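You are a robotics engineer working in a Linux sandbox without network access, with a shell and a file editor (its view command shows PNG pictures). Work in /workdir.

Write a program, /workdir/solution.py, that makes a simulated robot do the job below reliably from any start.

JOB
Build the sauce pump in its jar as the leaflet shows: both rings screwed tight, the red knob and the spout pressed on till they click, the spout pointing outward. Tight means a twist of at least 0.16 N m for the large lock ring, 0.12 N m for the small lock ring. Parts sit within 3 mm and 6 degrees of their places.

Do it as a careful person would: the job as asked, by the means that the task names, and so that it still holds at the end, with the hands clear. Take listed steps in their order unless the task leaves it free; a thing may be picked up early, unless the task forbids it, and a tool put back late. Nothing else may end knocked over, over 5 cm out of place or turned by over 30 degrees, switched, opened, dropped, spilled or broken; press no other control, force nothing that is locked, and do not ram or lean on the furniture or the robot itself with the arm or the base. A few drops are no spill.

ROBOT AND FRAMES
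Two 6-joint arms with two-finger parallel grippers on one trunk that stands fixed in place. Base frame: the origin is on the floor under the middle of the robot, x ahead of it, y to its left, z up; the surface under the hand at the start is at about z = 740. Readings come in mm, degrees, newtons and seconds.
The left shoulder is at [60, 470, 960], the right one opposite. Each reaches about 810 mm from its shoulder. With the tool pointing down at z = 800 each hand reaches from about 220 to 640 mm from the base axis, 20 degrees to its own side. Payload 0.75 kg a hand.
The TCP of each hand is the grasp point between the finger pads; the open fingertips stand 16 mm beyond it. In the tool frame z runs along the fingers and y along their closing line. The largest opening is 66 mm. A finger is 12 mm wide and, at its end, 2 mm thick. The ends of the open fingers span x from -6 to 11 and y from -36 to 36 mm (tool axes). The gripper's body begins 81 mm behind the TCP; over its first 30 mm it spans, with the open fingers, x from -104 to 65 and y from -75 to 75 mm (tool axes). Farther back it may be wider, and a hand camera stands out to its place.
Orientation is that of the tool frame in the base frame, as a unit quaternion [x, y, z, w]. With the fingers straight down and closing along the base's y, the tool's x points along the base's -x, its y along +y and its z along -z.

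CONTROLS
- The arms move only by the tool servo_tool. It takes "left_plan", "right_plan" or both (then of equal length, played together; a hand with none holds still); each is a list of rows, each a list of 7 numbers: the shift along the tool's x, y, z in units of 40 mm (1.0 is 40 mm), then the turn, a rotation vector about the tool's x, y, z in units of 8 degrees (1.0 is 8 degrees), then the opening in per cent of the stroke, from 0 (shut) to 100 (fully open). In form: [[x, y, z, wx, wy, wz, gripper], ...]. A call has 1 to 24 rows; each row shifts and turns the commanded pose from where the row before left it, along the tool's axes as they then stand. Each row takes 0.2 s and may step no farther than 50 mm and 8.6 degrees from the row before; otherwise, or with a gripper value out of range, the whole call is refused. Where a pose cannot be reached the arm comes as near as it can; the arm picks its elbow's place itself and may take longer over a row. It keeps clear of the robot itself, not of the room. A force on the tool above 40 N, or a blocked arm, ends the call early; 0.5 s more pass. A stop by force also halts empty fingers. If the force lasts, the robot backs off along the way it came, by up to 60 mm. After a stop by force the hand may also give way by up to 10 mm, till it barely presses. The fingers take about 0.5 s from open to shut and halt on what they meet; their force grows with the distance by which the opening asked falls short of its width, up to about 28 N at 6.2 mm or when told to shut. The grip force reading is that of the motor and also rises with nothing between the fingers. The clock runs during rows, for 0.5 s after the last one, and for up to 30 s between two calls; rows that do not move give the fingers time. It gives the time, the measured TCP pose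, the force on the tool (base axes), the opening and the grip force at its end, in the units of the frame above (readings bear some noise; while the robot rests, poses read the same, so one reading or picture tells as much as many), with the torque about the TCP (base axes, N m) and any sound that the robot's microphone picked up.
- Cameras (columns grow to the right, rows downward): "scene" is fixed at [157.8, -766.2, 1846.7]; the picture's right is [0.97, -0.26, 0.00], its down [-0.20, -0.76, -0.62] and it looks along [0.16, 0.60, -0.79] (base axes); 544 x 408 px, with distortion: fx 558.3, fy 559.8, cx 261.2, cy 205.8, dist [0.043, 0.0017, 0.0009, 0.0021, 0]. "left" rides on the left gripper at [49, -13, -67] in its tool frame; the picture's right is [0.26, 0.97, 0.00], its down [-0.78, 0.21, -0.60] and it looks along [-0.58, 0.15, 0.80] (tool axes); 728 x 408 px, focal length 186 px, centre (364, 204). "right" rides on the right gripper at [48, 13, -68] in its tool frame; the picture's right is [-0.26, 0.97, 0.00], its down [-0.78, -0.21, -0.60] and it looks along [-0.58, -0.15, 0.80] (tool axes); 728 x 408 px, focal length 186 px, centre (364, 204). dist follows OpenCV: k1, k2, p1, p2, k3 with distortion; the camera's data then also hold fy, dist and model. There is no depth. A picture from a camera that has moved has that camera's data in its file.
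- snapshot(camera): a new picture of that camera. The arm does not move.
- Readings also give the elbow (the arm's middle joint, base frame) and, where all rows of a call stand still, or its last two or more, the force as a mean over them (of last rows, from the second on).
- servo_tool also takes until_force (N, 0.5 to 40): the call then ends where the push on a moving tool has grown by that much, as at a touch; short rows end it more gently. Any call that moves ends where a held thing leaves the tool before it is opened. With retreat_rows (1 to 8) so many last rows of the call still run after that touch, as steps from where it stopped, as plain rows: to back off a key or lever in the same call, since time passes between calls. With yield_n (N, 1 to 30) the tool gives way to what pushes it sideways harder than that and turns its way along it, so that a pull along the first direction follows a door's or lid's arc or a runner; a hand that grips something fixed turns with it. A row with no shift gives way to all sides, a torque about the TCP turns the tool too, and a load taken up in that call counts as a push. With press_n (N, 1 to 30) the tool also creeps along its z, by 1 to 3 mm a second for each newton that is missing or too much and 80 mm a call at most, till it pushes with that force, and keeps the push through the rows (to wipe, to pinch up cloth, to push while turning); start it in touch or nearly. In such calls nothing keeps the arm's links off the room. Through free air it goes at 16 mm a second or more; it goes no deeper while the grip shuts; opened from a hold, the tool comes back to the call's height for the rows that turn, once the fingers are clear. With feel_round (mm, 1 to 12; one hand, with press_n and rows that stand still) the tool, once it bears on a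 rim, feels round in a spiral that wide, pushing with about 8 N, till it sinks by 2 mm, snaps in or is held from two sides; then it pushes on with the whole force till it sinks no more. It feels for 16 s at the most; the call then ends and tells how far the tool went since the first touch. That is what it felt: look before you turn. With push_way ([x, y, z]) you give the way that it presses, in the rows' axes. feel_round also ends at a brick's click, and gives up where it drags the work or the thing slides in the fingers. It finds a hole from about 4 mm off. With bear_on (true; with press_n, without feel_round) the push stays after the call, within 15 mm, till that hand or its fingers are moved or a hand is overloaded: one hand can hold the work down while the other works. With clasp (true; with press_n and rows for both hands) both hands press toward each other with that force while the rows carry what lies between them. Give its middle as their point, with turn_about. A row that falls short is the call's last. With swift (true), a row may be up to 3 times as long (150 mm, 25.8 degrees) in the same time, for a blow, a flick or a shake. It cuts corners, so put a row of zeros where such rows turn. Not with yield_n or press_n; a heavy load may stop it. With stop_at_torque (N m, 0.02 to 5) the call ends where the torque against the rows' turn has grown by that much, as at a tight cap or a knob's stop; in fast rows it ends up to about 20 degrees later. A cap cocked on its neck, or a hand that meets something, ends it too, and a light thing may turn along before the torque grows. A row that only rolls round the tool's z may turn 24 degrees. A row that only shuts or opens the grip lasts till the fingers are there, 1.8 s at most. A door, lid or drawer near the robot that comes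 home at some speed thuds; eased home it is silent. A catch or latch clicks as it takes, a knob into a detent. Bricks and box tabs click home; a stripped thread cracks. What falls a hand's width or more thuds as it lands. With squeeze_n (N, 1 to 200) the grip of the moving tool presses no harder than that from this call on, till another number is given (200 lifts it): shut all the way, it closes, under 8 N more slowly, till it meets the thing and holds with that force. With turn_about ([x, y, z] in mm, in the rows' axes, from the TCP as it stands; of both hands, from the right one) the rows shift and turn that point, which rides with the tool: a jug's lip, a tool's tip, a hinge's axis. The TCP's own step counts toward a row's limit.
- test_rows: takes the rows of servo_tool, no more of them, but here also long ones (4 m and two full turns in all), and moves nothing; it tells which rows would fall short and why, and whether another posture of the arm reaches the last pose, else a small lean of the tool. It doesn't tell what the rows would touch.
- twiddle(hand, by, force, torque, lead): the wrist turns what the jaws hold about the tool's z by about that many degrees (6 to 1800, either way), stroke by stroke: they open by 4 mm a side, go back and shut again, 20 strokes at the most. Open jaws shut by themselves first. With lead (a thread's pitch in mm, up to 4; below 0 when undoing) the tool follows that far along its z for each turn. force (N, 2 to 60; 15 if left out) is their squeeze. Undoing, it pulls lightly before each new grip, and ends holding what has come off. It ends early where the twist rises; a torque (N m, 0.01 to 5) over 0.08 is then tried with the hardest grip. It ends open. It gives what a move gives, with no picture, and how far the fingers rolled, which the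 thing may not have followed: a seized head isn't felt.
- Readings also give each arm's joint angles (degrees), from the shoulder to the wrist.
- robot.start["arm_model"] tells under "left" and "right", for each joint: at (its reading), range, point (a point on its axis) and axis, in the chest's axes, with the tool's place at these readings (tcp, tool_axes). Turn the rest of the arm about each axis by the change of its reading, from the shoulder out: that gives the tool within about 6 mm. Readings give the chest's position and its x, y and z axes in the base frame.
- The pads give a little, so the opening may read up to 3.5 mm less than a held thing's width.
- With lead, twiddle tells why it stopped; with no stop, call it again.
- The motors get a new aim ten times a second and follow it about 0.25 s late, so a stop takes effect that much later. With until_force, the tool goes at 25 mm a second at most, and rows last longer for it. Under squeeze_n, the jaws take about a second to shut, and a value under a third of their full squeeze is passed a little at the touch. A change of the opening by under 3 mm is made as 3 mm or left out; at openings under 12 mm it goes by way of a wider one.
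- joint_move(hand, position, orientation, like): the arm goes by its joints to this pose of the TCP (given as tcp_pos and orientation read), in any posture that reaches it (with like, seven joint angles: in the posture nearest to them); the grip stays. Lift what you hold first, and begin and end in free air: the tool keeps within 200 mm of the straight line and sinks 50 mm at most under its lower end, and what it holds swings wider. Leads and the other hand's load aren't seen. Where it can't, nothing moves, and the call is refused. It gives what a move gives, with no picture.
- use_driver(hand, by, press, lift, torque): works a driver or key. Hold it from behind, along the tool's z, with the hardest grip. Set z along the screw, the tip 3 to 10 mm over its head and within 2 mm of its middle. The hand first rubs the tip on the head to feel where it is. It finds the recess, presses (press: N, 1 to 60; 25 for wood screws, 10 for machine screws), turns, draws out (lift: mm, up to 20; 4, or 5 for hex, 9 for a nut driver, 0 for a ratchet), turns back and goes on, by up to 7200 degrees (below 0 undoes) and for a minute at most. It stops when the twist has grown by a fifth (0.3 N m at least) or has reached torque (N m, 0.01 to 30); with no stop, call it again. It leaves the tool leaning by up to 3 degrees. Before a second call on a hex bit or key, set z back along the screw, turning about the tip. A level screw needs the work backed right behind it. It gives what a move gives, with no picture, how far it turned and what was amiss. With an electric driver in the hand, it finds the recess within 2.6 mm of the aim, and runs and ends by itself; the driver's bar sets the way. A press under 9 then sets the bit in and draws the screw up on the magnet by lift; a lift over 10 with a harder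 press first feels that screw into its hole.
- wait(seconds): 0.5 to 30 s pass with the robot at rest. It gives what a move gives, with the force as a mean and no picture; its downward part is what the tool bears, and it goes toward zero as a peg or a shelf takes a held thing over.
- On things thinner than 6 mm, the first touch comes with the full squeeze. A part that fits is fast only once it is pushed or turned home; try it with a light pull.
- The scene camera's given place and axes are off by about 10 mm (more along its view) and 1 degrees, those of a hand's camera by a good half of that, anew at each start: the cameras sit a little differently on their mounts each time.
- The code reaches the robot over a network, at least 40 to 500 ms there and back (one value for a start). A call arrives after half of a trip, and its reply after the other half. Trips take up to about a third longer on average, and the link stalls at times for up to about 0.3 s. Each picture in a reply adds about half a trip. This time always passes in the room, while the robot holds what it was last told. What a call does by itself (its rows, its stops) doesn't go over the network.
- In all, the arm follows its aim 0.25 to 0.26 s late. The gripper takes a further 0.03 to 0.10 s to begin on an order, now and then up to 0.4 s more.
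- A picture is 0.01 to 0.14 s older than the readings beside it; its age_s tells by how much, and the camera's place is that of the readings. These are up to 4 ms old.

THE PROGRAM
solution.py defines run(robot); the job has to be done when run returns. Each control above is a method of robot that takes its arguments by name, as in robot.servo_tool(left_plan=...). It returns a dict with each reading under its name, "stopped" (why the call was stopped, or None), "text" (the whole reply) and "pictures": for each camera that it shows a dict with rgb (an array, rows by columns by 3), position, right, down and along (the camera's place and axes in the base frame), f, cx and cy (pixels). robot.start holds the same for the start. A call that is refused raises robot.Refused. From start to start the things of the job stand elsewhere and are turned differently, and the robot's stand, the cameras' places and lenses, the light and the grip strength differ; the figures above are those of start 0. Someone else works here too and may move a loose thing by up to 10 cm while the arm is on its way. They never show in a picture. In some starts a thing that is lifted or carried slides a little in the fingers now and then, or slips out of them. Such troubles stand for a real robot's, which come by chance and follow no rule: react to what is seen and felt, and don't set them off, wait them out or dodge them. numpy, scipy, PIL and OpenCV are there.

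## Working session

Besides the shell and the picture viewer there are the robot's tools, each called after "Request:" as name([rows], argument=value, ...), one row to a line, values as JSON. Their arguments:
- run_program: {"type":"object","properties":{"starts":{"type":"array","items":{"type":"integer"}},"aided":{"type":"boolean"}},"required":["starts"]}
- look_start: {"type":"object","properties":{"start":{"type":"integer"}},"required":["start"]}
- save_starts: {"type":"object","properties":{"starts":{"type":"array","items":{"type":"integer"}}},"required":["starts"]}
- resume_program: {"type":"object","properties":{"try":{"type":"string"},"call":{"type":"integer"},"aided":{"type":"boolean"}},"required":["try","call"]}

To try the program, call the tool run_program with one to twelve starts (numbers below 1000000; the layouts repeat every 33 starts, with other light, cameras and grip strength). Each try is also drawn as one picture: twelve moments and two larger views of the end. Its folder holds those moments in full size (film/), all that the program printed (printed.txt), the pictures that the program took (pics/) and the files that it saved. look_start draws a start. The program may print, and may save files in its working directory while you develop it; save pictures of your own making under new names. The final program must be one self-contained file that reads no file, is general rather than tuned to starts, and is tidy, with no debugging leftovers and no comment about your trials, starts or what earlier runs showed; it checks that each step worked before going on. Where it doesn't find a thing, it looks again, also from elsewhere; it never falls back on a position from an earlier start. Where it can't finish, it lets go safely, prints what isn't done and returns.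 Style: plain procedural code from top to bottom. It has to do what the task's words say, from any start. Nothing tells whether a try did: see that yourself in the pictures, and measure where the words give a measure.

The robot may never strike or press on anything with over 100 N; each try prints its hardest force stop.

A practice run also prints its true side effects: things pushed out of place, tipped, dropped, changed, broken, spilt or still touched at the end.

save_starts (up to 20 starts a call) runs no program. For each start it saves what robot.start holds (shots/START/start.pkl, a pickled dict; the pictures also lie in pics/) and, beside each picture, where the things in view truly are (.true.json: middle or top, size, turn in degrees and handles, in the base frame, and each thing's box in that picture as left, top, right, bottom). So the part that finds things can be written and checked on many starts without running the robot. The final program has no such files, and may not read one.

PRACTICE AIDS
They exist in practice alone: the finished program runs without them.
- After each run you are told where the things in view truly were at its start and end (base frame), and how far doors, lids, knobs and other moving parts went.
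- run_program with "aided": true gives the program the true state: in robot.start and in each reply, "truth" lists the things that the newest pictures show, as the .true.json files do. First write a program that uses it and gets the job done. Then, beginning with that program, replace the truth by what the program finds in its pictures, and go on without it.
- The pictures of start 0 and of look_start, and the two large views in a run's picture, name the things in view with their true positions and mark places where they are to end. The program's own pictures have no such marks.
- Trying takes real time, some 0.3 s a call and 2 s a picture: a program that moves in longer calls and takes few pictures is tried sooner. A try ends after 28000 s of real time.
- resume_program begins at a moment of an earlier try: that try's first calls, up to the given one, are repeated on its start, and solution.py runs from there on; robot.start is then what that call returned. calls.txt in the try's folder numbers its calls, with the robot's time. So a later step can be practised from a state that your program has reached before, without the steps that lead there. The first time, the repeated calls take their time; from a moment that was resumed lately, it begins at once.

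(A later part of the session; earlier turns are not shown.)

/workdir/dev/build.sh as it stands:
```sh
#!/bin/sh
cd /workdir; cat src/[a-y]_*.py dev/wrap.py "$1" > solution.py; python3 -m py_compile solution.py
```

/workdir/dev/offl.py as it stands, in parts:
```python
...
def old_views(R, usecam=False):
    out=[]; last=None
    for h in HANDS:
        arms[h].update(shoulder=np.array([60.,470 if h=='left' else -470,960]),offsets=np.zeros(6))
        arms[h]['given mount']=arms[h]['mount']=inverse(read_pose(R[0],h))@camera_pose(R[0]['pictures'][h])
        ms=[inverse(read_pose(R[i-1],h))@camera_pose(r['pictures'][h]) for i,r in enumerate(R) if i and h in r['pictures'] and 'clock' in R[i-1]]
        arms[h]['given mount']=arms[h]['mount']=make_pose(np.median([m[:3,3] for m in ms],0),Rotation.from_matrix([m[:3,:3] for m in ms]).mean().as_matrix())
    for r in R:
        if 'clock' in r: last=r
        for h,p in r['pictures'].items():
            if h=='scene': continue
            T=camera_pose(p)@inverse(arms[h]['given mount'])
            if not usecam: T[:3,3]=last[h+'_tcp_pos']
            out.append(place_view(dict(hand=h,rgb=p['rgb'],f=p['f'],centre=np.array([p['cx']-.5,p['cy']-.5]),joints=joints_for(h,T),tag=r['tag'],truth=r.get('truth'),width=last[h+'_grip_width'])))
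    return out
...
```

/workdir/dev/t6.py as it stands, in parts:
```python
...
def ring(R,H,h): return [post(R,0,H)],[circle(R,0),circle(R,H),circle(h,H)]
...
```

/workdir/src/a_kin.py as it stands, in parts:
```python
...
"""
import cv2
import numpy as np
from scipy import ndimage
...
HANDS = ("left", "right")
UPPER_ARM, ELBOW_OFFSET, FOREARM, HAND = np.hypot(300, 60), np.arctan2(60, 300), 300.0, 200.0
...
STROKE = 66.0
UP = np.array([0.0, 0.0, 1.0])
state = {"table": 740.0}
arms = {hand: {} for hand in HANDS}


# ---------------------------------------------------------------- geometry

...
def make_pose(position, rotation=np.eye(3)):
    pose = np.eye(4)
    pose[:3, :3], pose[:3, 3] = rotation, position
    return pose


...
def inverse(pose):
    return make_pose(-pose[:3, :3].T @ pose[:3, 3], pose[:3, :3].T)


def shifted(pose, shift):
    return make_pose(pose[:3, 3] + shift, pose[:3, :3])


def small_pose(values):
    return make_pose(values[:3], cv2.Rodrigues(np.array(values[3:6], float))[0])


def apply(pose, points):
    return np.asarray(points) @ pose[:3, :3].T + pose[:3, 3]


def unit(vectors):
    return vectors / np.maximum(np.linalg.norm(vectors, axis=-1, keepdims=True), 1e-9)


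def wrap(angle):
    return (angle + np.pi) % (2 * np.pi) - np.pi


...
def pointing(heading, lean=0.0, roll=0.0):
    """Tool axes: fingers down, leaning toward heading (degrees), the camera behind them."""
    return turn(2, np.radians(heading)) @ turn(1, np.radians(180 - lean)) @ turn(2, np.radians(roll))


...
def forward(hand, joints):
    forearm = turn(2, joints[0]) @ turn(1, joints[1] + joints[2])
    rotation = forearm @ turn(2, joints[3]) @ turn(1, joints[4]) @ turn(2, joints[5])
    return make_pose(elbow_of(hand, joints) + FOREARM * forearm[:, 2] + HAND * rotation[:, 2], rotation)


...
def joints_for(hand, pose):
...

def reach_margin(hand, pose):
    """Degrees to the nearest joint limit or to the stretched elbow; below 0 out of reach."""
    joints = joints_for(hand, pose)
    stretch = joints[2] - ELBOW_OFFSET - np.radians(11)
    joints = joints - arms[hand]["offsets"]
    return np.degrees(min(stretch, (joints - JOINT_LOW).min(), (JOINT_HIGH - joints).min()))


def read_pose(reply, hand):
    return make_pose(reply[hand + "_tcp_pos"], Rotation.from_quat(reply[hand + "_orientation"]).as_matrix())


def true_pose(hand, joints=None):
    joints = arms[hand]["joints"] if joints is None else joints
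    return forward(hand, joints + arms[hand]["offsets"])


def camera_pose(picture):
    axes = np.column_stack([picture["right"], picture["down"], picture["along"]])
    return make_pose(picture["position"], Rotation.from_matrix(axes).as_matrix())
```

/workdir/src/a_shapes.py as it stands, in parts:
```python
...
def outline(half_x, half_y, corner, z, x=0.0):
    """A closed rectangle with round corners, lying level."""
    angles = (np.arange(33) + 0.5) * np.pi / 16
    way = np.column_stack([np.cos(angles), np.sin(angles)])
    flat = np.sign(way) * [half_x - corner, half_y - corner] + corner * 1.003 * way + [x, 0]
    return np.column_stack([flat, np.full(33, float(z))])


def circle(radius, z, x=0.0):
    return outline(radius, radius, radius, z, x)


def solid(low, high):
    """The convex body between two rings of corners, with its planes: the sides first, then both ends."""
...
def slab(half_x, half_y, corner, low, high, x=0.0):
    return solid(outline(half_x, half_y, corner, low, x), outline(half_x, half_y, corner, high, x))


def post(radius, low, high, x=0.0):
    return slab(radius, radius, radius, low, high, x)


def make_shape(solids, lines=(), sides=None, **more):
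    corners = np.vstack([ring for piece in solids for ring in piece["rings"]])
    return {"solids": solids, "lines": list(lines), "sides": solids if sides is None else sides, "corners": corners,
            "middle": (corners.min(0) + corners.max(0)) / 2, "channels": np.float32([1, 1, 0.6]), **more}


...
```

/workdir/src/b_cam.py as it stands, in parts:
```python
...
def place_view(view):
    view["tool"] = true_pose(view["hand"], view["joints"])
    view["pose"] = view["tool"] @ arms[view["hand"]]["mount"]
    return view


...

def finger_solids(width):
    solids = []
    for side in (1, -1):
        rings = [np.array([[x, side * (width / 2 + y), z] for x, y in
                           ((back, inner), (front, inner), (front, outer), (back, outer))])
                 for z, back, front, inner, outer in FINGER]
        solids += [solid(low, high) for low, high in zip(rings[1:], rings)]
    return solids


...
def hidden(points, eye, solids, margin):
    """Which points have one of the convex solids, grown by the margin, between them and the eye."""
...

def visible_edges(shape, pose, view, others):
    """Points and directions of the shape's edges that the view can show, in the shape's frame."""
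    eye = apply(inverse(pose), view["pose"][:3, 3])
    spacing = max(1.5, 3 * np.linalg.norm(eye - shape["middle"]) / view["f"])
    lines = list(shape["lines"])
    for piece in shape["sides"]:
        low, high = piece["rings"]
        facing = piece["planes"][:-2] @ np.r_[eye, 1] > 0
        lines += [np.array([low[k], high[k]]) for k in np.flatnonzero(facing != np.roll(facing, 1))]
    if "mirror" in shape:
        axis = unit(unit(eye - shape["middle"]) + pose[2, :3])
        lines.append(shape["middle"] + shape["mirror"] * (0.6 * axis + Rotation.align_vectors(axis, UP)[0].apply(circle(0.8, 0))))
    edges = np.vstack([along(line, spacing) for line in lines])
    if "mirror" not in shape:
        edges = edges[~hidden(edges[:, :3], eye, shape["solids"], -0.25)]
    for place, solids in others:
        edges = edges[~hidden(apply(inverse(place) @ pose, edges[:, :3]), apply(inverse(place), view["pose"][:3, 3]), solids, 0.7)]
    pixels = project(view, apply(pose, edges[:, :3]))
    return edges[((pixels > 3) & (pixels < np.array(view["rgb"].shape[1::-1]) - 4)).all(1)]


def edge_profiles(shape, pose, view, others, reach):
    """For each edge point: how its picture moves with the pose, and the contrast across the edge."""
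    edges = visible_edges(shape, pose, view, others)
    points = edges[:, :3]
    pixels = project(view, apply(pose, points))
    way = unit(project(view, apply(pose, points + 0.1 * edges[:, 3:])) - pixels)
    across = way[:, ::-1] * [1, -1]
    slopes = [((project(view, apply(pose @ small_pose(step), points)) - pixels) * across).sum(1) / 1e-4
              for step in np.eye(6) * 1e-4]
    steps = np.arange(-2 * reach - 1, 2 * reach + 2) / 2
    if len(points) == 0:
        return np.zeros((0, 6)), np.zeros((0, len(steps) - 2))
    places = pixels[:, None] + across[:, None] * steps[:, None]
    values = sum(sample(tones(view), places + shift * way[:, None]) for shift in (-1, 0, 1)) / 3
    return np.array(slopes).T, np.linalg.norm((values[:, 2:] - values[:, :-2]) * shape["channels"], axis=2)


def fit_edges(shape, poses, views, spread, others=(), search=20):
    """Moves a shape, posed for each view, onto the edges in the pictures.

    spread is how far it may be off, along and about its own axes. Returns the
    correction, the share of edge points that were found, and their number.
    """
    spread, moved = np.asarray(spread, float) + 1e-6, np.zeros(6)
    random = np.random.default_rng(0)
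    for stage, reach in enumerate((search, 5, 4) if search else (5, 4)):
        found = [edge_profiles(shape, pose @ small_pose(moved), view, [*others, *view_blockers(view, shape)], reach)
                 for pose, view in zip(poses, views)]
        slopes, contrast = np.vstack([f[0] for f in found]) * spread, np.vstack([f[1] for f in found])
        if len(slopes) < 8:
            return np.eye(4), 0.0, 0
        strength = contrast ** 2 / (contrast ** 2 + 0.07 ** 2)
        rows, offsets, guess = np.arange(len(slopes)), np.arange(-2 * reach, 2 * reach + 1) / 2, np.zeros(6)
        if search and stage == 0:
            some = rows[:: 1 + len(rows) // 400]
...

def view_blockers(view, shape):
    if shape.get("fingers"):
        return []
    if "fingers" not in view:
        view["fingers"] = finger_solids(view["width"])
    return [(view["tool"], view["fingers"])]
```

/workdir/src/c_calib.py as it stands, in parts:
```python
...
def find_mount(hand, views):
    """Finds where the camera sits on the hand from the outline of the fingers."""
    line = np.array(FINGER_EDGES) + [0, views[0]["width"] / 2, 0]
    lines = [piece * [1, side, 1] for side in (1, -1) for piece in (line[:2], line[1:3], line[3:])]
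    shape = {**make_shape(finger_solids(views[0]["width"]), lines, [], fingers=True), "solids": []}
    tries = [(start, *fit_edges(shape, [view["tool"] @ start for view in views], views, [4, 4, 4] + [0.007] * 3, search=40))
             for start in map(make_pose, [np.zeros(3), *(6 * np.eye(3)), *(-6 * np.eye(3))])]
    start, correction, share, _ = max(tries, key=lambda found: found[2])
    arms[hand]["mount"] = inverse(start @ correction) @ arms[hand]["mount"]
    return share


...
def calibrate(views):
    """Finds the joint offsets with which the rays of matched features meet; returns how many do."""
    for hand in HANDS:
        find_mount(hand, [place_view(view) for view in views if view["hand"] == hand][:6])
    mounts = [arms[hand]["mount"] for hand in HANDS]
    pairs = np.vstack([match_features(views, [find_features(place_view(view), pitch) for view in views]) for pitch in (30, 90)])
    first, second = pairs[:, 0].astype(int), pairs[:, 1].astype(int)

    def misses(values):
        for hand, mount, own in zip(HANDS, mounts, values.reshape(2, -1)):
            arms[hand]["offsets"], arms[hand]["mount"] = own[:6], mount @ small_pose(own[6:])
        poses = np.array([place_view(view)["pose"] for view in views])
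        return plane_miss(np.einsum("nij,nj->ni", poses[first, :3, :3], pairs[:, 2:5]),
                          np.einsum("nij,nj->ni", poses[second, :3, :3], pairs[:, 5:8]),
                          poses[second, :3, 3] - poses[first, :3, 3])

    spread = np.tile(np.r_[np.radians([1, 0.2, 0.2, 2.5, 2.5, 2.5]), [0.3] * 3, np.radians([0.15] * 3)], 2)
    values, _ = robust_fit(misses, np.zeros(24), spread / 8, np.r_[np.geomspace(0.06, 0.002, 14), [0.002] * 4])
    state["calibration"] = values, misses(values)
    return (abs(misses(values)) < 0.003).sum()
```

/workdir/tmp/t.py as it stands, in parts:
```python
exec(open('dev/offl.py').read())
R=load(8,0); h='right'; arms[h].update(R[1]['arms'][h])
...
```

```bash
cd /workdir && python3 - <<'E'
s=open('src/a_shapes.py').read()
s=s[:s.index('def make_shape')]
s+='''def pipe(radius, start, end):
    axes = Rotation.align_vectors(np.subtract(end, start), UP)[0].as_matrix()
    return solid(*(circle(radius, 0) @ axes.T + point for point in (start, end)))


def rims(*solids):
    return [np.vstack([ring, ring[:1]]) for piece in solids for ring in piece["rings"]]


def make_shape(solids, lines=(), sides=None, clear=(), **more):
    """solids hide what is behind them, clear ones only stand in the way; lines and sides show as edges."""
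    bulk = [*solids, *clear]
    corners = np.vstack([ring for piece in bulk for ring in piece["rings"]])
    return {"solids": solids, "lines": list(lines), "sides": solids if sides is None else sides, "bulk": bulk,
            "corners": corners, "middle": (corners.min(0) + corners.max(0)) / 2, "channels": np.float32([1, 1, 0.6]), **more}


def turned_shape(steps, hole=None, **more):
    """A round part from its steps, each (radius, low, high), and the hole in its top."""
    solids = [post(*step) for step in steps]
    return make_shape(solids, rims(*solids) + ([circle(hole, steps[-1][2])] if hole else []), **more)


def ball_shape(radius):
    return make_shape([post(0.85 * radius, 0, 2 * radius)], sides=[], mirror=radius, channels=np.float32([0, 2, 1]))


LARGE_TUBE, SMALL_TUBE, TUBE_TOP = -30.0, 36.3, 132.0
SPOUT_BEND = [(0, 0, 33), (0, 0, 48), (3.5, 0, 56.5), (12, 0, 60), (47, 0, 60), (56, 0, 56.5), (68.5, 0, 40)]

SHAPES = {
    "jar": make_shape([slab(80, 55, 19, 0, 10.2)], rims(slab(80, 55, 19, 0, 10.2)) + [outline(69.4, 44.4, 12, 112)],
                      clear=[slab(70, 45, 12, 0, 112)]),
    "body": make_shape([slab(52, 21, 11, 0, 14), post(18, 14, TUBE_TOP, LARGE_TUBE), post(11.5, 14, TUBE_TOP, SMALL_TUBE)],
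                       [outline(52, 21, 11, 14), circle(18, TUBE_TOP, LARGE_TUBE), circle(14.8, TUBE_TOP, LARGE_TUBE),
                        circle(11.5, TUBE_TOP, SMALL_TUBE), circle(8.9, TUBE_TOP, SMALL_TUBE)], []),
    "large ball": ball_shape(9.5),
    "small ball": ball_shape(7),
    "spring": turned_shape([(13.7, 0, 45)]),
    "rod": make_shape([post(14.7, 0, 10), post(5, 10, 113.5)], rims(post(14.7, 0, 10)) + [circle(3.7, 115)]),
    "lid": make_shape([slab(72, 47, 13.5, 5, 9), slab(57, 25, 12, 9, 22, -1)],
                      rims(slab(72, 47, 13.5, 5, 9)) + [outline(57, 25, 12, 22, -1), circle(18.8, 22, LARGE_TUBE),
                                                        circle(12.2, 22, SMALL_TUBE)], [], clear=[slab(66, 41, 10, 0, 5)]),
    "bush": turned_shape([(14, 0, 7.3), (17.5, 7.3, 10.7), (8.6, 10.7, 22.7)], 5.5),
    "large ring": turned_shape([(23.5, 0, 28)], 10.1),
    "small ring": turned_shape([(16.7, 0, 15)], 12.2),
    "first collar": turned_shape([(12, 0, 10.3)], 5.3),
    "second collar": turned_shape([(12, 0, 10.3)], 5.3),
    "spout": make_shape([post(7.5, 0, 16), post(11.5, 16, 31)] + [pipe(6, *ends) for ends in zip(SPOUT_BEND, SPOUT_BEND[1:])],
                        rims(post(11.5, 16, 31)) + [circle(7.5, 0)]),
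    "knob": make_shape([post(19.8, 0, 16.5), solid(circle(19.8, 16.5), circle(9, 21.5))], rims(post(19.8, 0, 16.5)),
                       [post(19.8, 0, 16.5)]),
}

# Sections of a finger from its tip back: z, then x from back to front, then y from the inner face out.
FINGER = [(15, -1.2, 8.1, 0, 1.5), (-25, -15.6, 16.4, 3.9, 19.3), (-42, -22, 21, 5.6, 29), (-60, -28, 21, 7.3, 29),
          (-81, -28, 20, 7.3, 29)]
FINGER_EDGES = [(-24.44, 6.37, -50), (-1.13, 0, 14.71), (8.05, 0.17, 15.13), (8.05, 1.38, 15.13), (16.26, 19.19, -25)]
PAD = np.array([3.5, 0, 11])


'''
open('src/a_shapes.py','w').write(s)

s=open('src/b_cam.py').read()
s=s[:s.index('def view_blockers')]
s=s.replace('''def fit_edges(shape, poses, views, spread, others=(), search=20):
    """Moves a shape, posed for each view, onto the edges in the pictures.

    spread is how far it may be off, along and about its own axes. Returns the
    correction, the share of edge points that were found, and their number.
''','''def fit_edges(shape, poses, views, spread, names, search=20):
    """Moves the shape of the named things, posed for each view, onto the edges in the pictures.

    spread is how far it may be off, along and about its own axes. Returns the
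    correction, the share of edge points that were found, and their number.
''')
s=s.replace("[*others, *view_blockers(view, shape)]","names")
s=s.replace("def visible_edges(shape, pose, view, others)","def visible_edges(shape, pose, view, names)")
s=s.replace("def edge_profiles(shape, pose, view, others, reach)","def edge_profiles(shape, pose, view, names, reach)").replace("visible_edges(shape, pose, view, others)","visible_edges(shape, pose, view, names)")
s=s.replace('''    for place, solids in others:
        edges = edges[~hidden(apply(inverse(place) @ pose, edges[:, :3]), apply(inverse(place), view["pose"][:3, 3]), solids, 0.7)]
''','''    for name, (place, solids) in {"fingers": (view["tool"], finger_solids(view["width"])), **view["things"]}.items():
        if name not in names:
            local = inverse(place)
            edges = edges[~hidden(apply(local @ pose, edges[:, :3]), apply(local, view["pose"][:3, 3]), solids, 0.7)]
''')
s=s.replace("def finger_solids(width):","@cache\ndef finger_solids(width):")
open('src/b_cam.py','w').write(s)

s=open('src/a_kin.py').read()
s=s.replace('import cv2\n','from functools import cache\n\nimport cv2\n').replace('arms = {hand: {} for hand in HANDS}\n','arms = {hand: {} for hand in HANDS}\nplaces = {}\nbuilt = []\n')
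open('src/a_kin.py','w').write(s)

s=open('src/c_calib.py').read()
s=s.replace('lines, [], fingers=True)','lines, [])').replace('[0.007] * 3, search=40))','[0.007] * 3, ["fingers"], 40))')
s=s.replace('''    mounts = [arms[hand]["mount"] for hand in HANDS]
''','''    before = [(arms[hand]["mount"], arms[hand]["shoulder"]) for hand in HANDS]
''')
s=s.replace('''        for hand, mount, own in zip(HANDS, mounts, values.reshape(2, -1)):
            arms[hand]["offsets"], arms[hand]["mount"] = own[:6], mount @ small_pose(own[6:])
''','''        for hand, (mount, shoulder), own in zip(HANDS, before, values.reshape(2, -1)):
            arms[hand].update(offsets=own[:6], mount=mount @ small_pose(own[6:12]), base=own[12:])
''').replace('(mount, shoulder), own in zip(HANDS, before','mount, own in zip(HANDS, mounts').replace('before = [(arms[hand]["mount"], arms[hand]["shoulder"]) for hand in HANDS]','mounts = [arms[hand]["mount"] for hand in HANDS]')
s=s.replace('np.radians([0.15] * 3)], 2)','np.radians([0.15] * 3), [1.5] * 3], 2)').replace('np.zeros(24)','np.zeros(30)')
open('src/c_calib.py','w').write(s)

s=open('src/a_kin.py').read()
s=s.replace('''    joints = joints_for(hand, pose)
    stretch = joints[2] - ELBOW_OFFSET - np.radians(11)
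    joints = joints - arms[hand]["offsets"]
    return''','''    joints = readings_for(hand, pose)
    stretch = joints[2] + min(arms[hand]["offsets"][2], 0) - ELBOW_OFFSET - np.radians(11)
    return''')
s=s.replace('''def reach_margin''','''def readings_for(hand, pose):
    """The joint readings at which the hand truly has this pose."""
    return joints_for(hand, shifted(pose, -arms[hand]["base"])) - arms[hand]["offsets"]


def reach_margin''')
s=s.replace('return forward(hand, joints + arms[hand]["offsets"])','return shifted(forward(hand, joints + arms[hand]["offsets"]), arms[hand]["base"])')
open('src/a_kin.py','w').write(s)
s=open('dev/offl.py').read()
s=s.replace('offsets=np.zeros(6)','offsets=np.zeros(6),base=np.zeros(3)').replace("tag=r['tag'],","tag=r['tag'],things={},")
open('dev/offl.py','w').write(s)
E
cat > src/d_move.py <<'E'
# ---------------------------------------------------------------- moving

# Friction holds each joint back by about this much, whichever way it turns.
PLAY = np.radians([0.1, 0.47, 0.38, 0.12, 0.16, 0.12])


def start_arms(robot):
    state["robot"] = robot
    for hand in HANDS:
        pose = read_pose(robot.start, hand)
        mount = inverse(pose) @ camera_pose(robot.start["pictures"][hand])
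        shoulder = np.add(robot.start["arm_model"][hand]["point"][1], robot.start["chest position"])
        arms[hand].update({"shoulder": shoulder, "base": np.zeros(3), "offsets": np.zeros(6), "mount": mount,
                           "given mount": mount, "command": pose, "opening": STROKE, "way": np.zeros(6),
                           "lag": np.radians([0, -0.5, 0.2, 0, 0, 0]), "load": None, "grip": None})
    take_readings(robot.start)


def take_readings(reply):
    for hand in HANDS:
        arm = arms[hand]
        arm["joints"] = joints_for(hand, read_pose(reply, hand))
        arm["width"] = reply[hand + "_grip_width"]
        arm["force"] = np.array(reply[hand + "_wrist_force"])
        if arm["load"]:
            places[arm["load"]] = true_pose(hand) @ arm["grip"]
    state["reply"] = reply
    return reply


def forget_command(hand):
    """After a stop, or a call that steers by itself, the command lies at the measured pose."""
    arms[hand]["command"] = forward(hand, arms[hand]["joints"])


def rows_through(hand, poses):
    rows, last = [], arms[hand]["command"]
    for pose in poses:
        step = inverse(last) @ pose
        spin = Rotation.from_matrix(step[:3, :3]).as_rotvec()
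        count = int(max(np.linalg.norm(step[:3, 3]) / 48, np.degrees(np.linalg.norm(spin)) / 8.3)) + 1
        for k in range(count):
            shift = Rotation.from_rotvec(-spin * k / count).apply(step[:3, 3] / count)
            rows.append([*(shift / 40).tolist(), *(np.degrees(spin) / 8 / count).tolist(),
                         float(100 * arms[hand]["opening"] / STROKE)])
        last = pose
    return rows


def send(commands, **options):
    """Plays commanded poses, {hand: [pose, ...]}; returns why the robot stopped, or None."""
    rows = {hand: rows_through(hand, poses) for hand, poses in commands.items()}
    length = max(map(len, rows.values()))
    for own in rows.values():
        own += [[0.0] * 6 + own[-1][6:]] * (length - len(own))
    for first in range(0, length, 24):
        plans = {hand + "_plan": own[first:first + 24] for hand, own in rows.items()}
        reply = take_readings(state["robot"].servo_tool(**plans, **options))
        if reply["stopped"] or "out of reach" in reply["text"]:
            for hand in commands:
                forget_command(hand)
            return reply["stopped"] or "out of reach"
    for hand, poses in commands.items():
        arms[hand]["command"] = poses[-1]
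    return None


def joints_along(hand, start, goal, stride):
    """Joint readings on the straight way from one true pose to another; the wrist rolls within its range."""
    first, last = readings_for(hand, start), readings_for(hand, goal)
    swing = np.degrees(np.arccos(np.clip(start[:3, 2] @ goal[:3, 2], -1, 1)))
    twist = np.degrees(abs(wrap(last[0] - first[0]) - last[5] + first[5]))
    count = int(max(np.linalg.norm(goal[:3, 3] - start[:3, 3]) / stride, np.hypot(swing, twist) / 7.5)) + 1
    path = []
    for share in np.arange(1, count + 1) / count:
        blend = start + share * (goal - start)
        joints = readings_for(hand, make_pose(blend[:3, 3], np.outer(unit(blend[:3, 2]), UP)))
        joints[5] = first[5] + share * (last[5] - first[5])
        path.append(joints)
    return path


def commands_along(hand, goals, stride):
    """Commanded poses that lead each joint by its sag and its friction."""
    arm, commands = arms[hand], []
    before, start = arm["joints"], true_pose(hand)
    for goal in goals:
        for joints in joints_along(hand, start, goal, stride):
            moving = abs(joints - before) > np.radians([0.03, 0.04, 0.05, 0.1, 0.1, 0.2])
            arm["way"] = np.where(moving, np.sign(joints - before), arm["way"])
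            before = np.where(moving, joints, before)
            led = joints + arm["lag"] + arm["way"] * PLAY
            led[2] = max(led[2], ELBOW_OFFSET + 0.12)
            commands.append(forward(hand, led))
        start = goal
    return commands


def move_both(goals, stride=40.0, free=True, **options):
    """Moves the hands through true poses, {hand: [pose, ...]}; in free air it learns how they sag."""
    commands = {hand: commands_along(hand, poses, stride) for hand, poses in goals.items()}
    stopped = send({hand: poses + poses[-1:] for hand, poses in commands.items()}, **options)
    if free and not stopped:
        for hand, poses in goals.items():
            miss = readings_for(hand, poses[-1]) - arms[hand]["joints"]
            arms[hand]["lag"] = np.clip(arms[hand]["lag"] + 0.8 * miss, -0.035, 0.035)
    return stopped


def move(hand, *goals, **options):
    return move_both({hand: goals}, **options)


def settle(hand, goal, tip=PAD, within=0.7, tries=5):
    """Moves until a point of the tool rests where the goal has it; returns the pose aimed at last."""
    aim = goal
    for _ in range(tries):
        pose = true_pose(hand)
        miss = apply(goal, tip) - apply(pose, tip)
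        straight = Rotation.from_matrix(pose[:3, :3].T @ goal[:3, :3]).magnitude() < np.radians(0.8)
        aim = shifted(pose, miss) if straight else goal
        if straight and np.hypot(*miss[:2]) < within and abs(miss[2]) < 2 * within or move(hand, aim, stride=20):
            break
    return aim


def set_opening(hand, opening, rows=1, **options):
    arms[hand]["opening"] = float(np.clip(opening, 0, STROKE))
    send({hand: [arms[hand]["command"]] * rows}, **options)
    return arms[hand]["width"]


def view_of(hand, picture):
    rotation = camera_pose(picture)[:3, :3] @ arms[hand]["given mount"][:3, :3].T
    joints = joints_for(hand, make_pose(state["reply"][hand + "_tcp_pos"], rotation))
    return place_view({"hand": hand, "rgb": np.asarray(picture["rgb"]), "f": picture["f"], "joints": joints,
                       "centre": np.array([picture["cx"], picture["cy"]]) - 0.5, "width": arms[hand]["width"],
                       "things": {name: (pose, SHAPES[name]["solids"]) for name, pose in places.items()}})


def look(hand):
    return view_of(hand, state["robot"].snapshot(camera=hand)["pictures"][hand])


# Hand poses of the first look round: x, y to the hand's own side, height, heading toward the middle, lean.
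SURVEY = [(300, 110, 230, 0, 0), (380, 110, 210, 10, 35), (450, 150, 200, 70, 10), (450, 230, 200, -10, 20),
          (440, 330, 230, 50, 30), (490, 440, 200, 10, 25), (330, 430, 210, -20, 10), (290, 290, 220, 20, 30),
          (380, 220, 240, -60, 10)]


def survey():
    views = [view_of(hand, state["robot"].start["pictures"][hand]) for hand in HANDS]
    for k in range(len(SURVEY)):
        goals = {}
        for hand, side, ahead in (("left", 1, 4), ("right", -1, 0)):
            x, y, height, heading, lean = SURVEY[(k + ahead) % len(SURVEY)]
            goals[hand] = [make_pose([x, side * y, state["table"] + height], pointing(-side * heading, lean))]
        move_both(goals)
        views += [look(hand) for hand in HANDS]
    return views


E
cat > dev/e8.py <<'E'
def main(robot):
    start_arms(robot); TAG[0] = 'survey'
    views = survey()
E
dev/build.sh dev/e8.py
```

```text
(no output)
```

Request:
run_program(starts=[0,26,11,3], aided=true)

```text
start 0: the program ran to its end; ended at 29 s after 27 calls; force stops 0; side effects: none; picture: runs/012_start0/film.png
truly, at the start (base frame, mm): pump jar middle [326.0, 63.0, 796.0], turned -179.0 degrees; pump body middle [553.0, 246.0, 806.0], turned -177.0 degrees; large valve ball middle [491.0, -47.0, 749.0], turned -145.0 degrees; small valve ball middle [345.0, -59.0, 747.0], turned 137.0 degrees; pump spring middle [559.0, 462.0, 762.0], turned -37.0 degrees; piston rod middle [482.0, 350.0, 798.0], turned 99.0 degrees; pump lid middle [322.0, 214.0, 751.0], turned -93.0 degrees; guide bush middle [326.0, 357.0, 751.0], turned -18.0 degrees; portion collar middle [317.0, -120.0, 745.0], turned -129.0 degrees; portion collar middle [259.0, -238.0, 745.0], turned 151.0 degrees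; large lock ring middle [582.0, -180.0, 754.0], turned -37.0 degrees; small lock ring middle [380.0, -142.0, 747.0], turned -59.0 degrees; plunger knob middle [594.0, -111.0, 751.0], turned 93.0 degrees; pump spout middle [529.0, -1.0, 751.0], turned 6.0 degrees; drying block middle [505.0, -170.0, 750.0], turned -90.0 degrees; wooden grip middle [430.0, 460.0, 780.0], turned 90.0 degrees
truly, at the end (base frame, mm): pump jar middle [326.0, 63.0, 796.0], turned -179.0 degrees; pump body middle [553.0, 246.0, 806.0], turned -177.0 degrees; small valve ball middle [345.0, -59.0, 747.0], turned 137.0 degrees; pump spring middle [559.0, 462.0, 762.0], turned -37.0 degrees; piston rod middle [482.0, 350.0, 798.0], turned 99.0 degrees; pump lid middle [322.0, 214.0, 751.0], turned -93.0 degrees; guide bush middle [326.0, 357.0, 751.0], turned -18.0 degrees; portion collar middle [317.0, -120.0, 745.0], turned -129.0 degrees; portion collar middle [259.0, -238.0, 745.0], turned 151.0 degrees; large lock ring middle [582.0, -180.0, 754.0], turned -37.0 degrees; small lock ring middle [380.0, -142.0, 747.0], turned -59.0 degrees; plunger knob middle [594.0, -111.0, 751.0], turned 93.0 degrees; pump spout middle [529.0, -1.0, 751.0], turned 6.0 degrees; drying block middle [505.0, -170.0, 750.0], turned -90.0 degrees; wooden grip middle [430.0, 460.0, 780.0], turned 90.0 degrees; end knob middle [340.0, 480.0, 750.0], turned 90.0 degrees

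start 26: the program ran to its end; ended at 42 s after 27 calls; force stops 0; side effects: none; picture: runs/012_start26/film.png
truly, at the start (base frame, mm): pump jar middle [429.0, -35.0, 796.0], turned -88.0 degrees; pump body middle [531.0, 350.0, 806.0], turned 176.0 degrees; large valve ball middle [423.0, -250.0, 749.0], turned -121.0 degrees; small valve ball middle [587.0, -332.0, 747.0], turned 11.0 degrees; pump spring middle [636.0, 275.0, 762.0], turned -116.0 degrees; piston rod middle [294.0, 226.0, 798.0], turned 113.0 degrees; pump lid middle [394.0, 179.0, 751.0], turned -75.0 degrees; guide bush middle [317.0, -88.0, 751.0], turned 3.0 degrees; portion collar middle [359.0, -155.0, 745.0], turned 158.0 degrees; portion collar middle [303.0, -164.0, 745.0], turned -92.0 degrees; large lock ring middle [322.0, -14.0, 754.0], turned 107.0 degrees; small lock ring middle [318.0, -301.0, 747.0], turned 91.0 degrees; plunger knob middle [527.0, 9.0, 751.0], turned -99.0 degrees; pump spout middle [326.0, -232.0, 751.0], turned -7.0 degrees; drying block middle [505.0, -220.0, 750.0], turned -90.0 degrees; sauce pump leaflet middle [720.0, -40.0, 873.0], turned -104.0 degrees
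truly, at the end (base frame, mm): pump jar middle [429.0, -35.0, 796.0], turned -88.0 degrees; pump body middle [531.0, 350.0, 806.0], turned 176.0 degrees; large valve ball middle [423.0, -250.0, 749.0], turned -121.0 degrees; small valve ball middle [587.0, -332.0, 747.0], turned 11.0 degrees; pump spring middle [636.0, 275.0, 762.0], turned -116.0 degrees; piston rod middle [294.0, 226.0, 798.0], turned 113.0 degrees; pump lid middle [394.0, 179.0, 751.0], turned -75.0 degrees; guide bush middle [317.0, -88.0, 751.0], turned 3.0 degrees; portion collar middle [359.0, -155.0, 745.0], turned 158.0 degrees; portion collar middle [303.0, -164.0, 745.0], turned -92.0 degrees; large lock ring middle [322.0, -14.0, 754.0], turned 107.0 degrees; small lock ring middle [318.0, -301.0, 747.0], turned 91.0 degrees; plunger knob middle [527.0, 9.0, 751.0], turned -99.0 degrees; pump spout middle [326.0, -232.0, 751.0], turned -7.0 degrees; wooden grip middle [430.0, 410.0, 780.0], turned 90.0 degrees; drying block middle [505.0, -220.0, 750.0], turned -90.0 degrees

start 11: the program ran to its end; ended at 34 s after 27 calls; force stops 0; side effects: none; picture: runs/012_start11/film.png
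truly, at the start (base frame, mm): pump jar middle [426.0, -29.0, 796.0], turned 90.0 degrees; pump body middle [576.0, 72.0, 806.0], turned -137.0 degrees; large valve ball middle [580.0, -35.0, 749.0], turned -102.0 degrees; small valve ball middle [627.0, -232.0, 747.0], turned 134.0 degrees; pump spring middle [490.0, 253.0, 762.0], turned 31.0 degrees; piston rod middle [535.0, 306.0, 798.0], turned 83.0 degrees; pump lid middle [399.0, 137.0, 751.0], turned 11.0 degrees; guide bush middle [416.0, 244.0, 751.0], turned -157.0 degrees; portion collar middle [319.0, -146.0, 745.0], turned -135.0 degrees; portion collar middle [296.0, -76.0, 745.0], turned 107.0 degrees; large lock ring middle [367.0, -285.0, 754.0], turned -175.0 degrees; small lock ring middle [651.0, -165.0, 747.0], turned -169.0 degrees; plunger knob middle [306.0, 18.0, 751.0], turned 119.0 degrees; pump spout middle [510.0, -309.0, 758.0], turned -58.0 degrees; drying block middle [524.0, -247.0, 750.0], turned -84.0 degrees
truly, at the end (base frame, mm): pump jar middle [426.0, -29.0, 796.0], turned 90.0 degrees; pump body middle [576.0, 72.0, 806.0], turned -137.0 degrees; large valve ball middle [580.0, -35.0, 749.0], turned -102.0 degrees; small valve ball middle [627.0, -232.0, 747.0], turned 134.0 degrees; pump spring middle [490.0, 253.0, 762.0], turned 31.0 degrees; piston rod middle [535.0, 306.0, 798.0], turned 83.0 degrees; pump lid middle [399.0, 137.0, 751.0], turned 11.0 degrees; guide bush middle [416.0, 244.0, 751.0], turned -157.0 degrees; portion collar middle [319.0, -146.0, 745.0], turned -135.0 degrees; portion collar middle [296.0, -76.0, 745.0], turned 107.0 degrees; large lock ring middle [367.0, -285.0, 754.0], turned -175.0 degrees; small lock ring middle [651.0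, -165.0, 747.0], turned -169.0 degrees; plunger knob middle [306.0, 18.0, 751.0], turned 119.0 degrees; pump spout middle [510.0, -309.0, 758.0], turned -58.0 degrees; wooden grip middle [480.0, 410.0, 780.0], turned 90.0 degrees; drying block middle [524.0, -247.0, 750.0], turned -84.0 degrees

start 3: the program ran to its end; ended at 30 s after 27 calls; force stops 0; side effects: none; picture: runs/012_start3/film.png
truly, at the start (base frame, mm): pump jar middle [517.0, 24.0, 796.0], turned 75.0 degrees; pump body middle [526.0, 247.0, 806.0], turned 18.0 degrees; large valve ball middle [561.0, -177.0, 749.0], turned -23.0 degrees; small valve ball middle [281.0, 21.0, 758.0], turned -63.0 degrees; pump spring middle [610.0, 334.0, 762.0], turned -87.0 degrees; piston rod middle [422.0, 239.0, 798.0], turned 117.0 degrees; pump lid middle [316.0, 263.0, 751.0], turned -89.0 degrees; guide bush middle [340.0, 391.0, 751.0], turned 6.0 degrees; portion collar middle [363.0, -19.0, 745.0], turned -62.0 degrees; portion collar middle [291.0, 22.0, 745.0], turned 160.0 degrees; large lock ring middle [422.0, -255.0, 754.0], turned -16.0 degrees; small lock ring middle [370.0, -83.0, 747.0], turned 12.0 degrees; plunger knob middle [326.0, -274.0, 751.0], turned -38.0 degrees; pump spout middle [376.0, 80.0, 751.0], turned -98.0 degrees; drying block middle [505.0, -170.0, 750.0], turned -90.0 degrees; wooden grip middle [430.0, 460.0, 780.0], turned 90.0 degrees
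truly, at the end (base frame, mm): pump jar middle [517.0, 24.0, 796.0], turned 75.0 degrees; pump body middle [526.0, 247.0, 806.0], turned 18.0 degrees; large valve ball middle [561.0, -177.0, 749.0], turned -23.0 degrees; pump spring middle [610.0, 334.0, 762.0], turned -87.0 degrees; piston rod middle [422.0, 239.0, 798.0], turned 117.0 degrees; pump lid middle [316.0, 263.0, 751.0], turned -89.0 degrees; guide bush middle [340.0, 391.0, 751.0], turned 6.0 degrees; large lock ring middle [422.0, -255.0, 754.0], turned -16.0 degrees; plunger knob middle [326.0, -274.0, 751.0], turned -38.0 degrees; pump spout middle [376.0, 80.0, 751.0], turned -98.0 degrees; drying block middle [505.0, -170.0, 750.0], turned -90.0 degrees; wooden grip middle [430.0, 460.0, 780.0], turned 90.0 degrees; end knob middle [340.0, 480.0, 750.0], turned 90.0 degrees; three-armed stem middle [512.0, 560.0, 812.0], turned -90.0 degrees; heat guard middle [360.0, 570.0, 747.0], turned 90.0 degrees; sauce pump leaflet middle [765.0, -36.0, 873.0], turned -89.0 degrees
```

```bash
cd /workdir; ls; ls src dev runs; wc -l src/*.py dev/*.py
```

```text
__pycache__
dev
pics
runs
shots
solution.py
src
start0
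tmp
dev:
ba.py
build.sh
dimfit.py
e1.py
e2.py
e3.py
e4.py
e5.py
e6.py
e7.py
e8.py
fitkin.py
layouts.py
lib0.py
lib1.py
offl.py
rec.py
t1.py
t2.py
t3.py
t4.py
t5.py
t6.py
t7.py
wrap.py

runs:
003_start4
004_start26
005_start26
006_start26
007_start0
007_start26
008_start0
008_start26
009_start0
010_start0
011_start5
012_start0
012_start11
012_start26
012_start3

src:
a_kin.py
a_shapes.py
b_cam.py
c_calib.py
d_move.py
  149 src/a_kin.py
   94 src/a_shapes.py
  154 src/b_cam.py
   79 src/c_calib.py
  162 src/d_move.py
   69 dev/ba.py
   51 dev/dimfit.py
   25 dev/e1.py
   30 dev/e2.py
   22 dev/e3.py
   22 dev/e4.py
   18 dev/e5.py
   27 dev/e6.py
   36 dev/e7.py
    3 dev/e8.py
   37 dev/fitkin.py
   12 dev/layouts.py
   46 dev/lib0.py
   32 dev/lib1.py
   53 dev/offl.py
   21 dev/rec.py
   19 dev/t1.py
   24 dev/t2.py
   35 dev/t3.py
   21 dev/t4.py
   19 dev/t5.py
   24 dev/t6.py
   18 dev/t7.py
   28 dev/wrap.py
 1330 total
```

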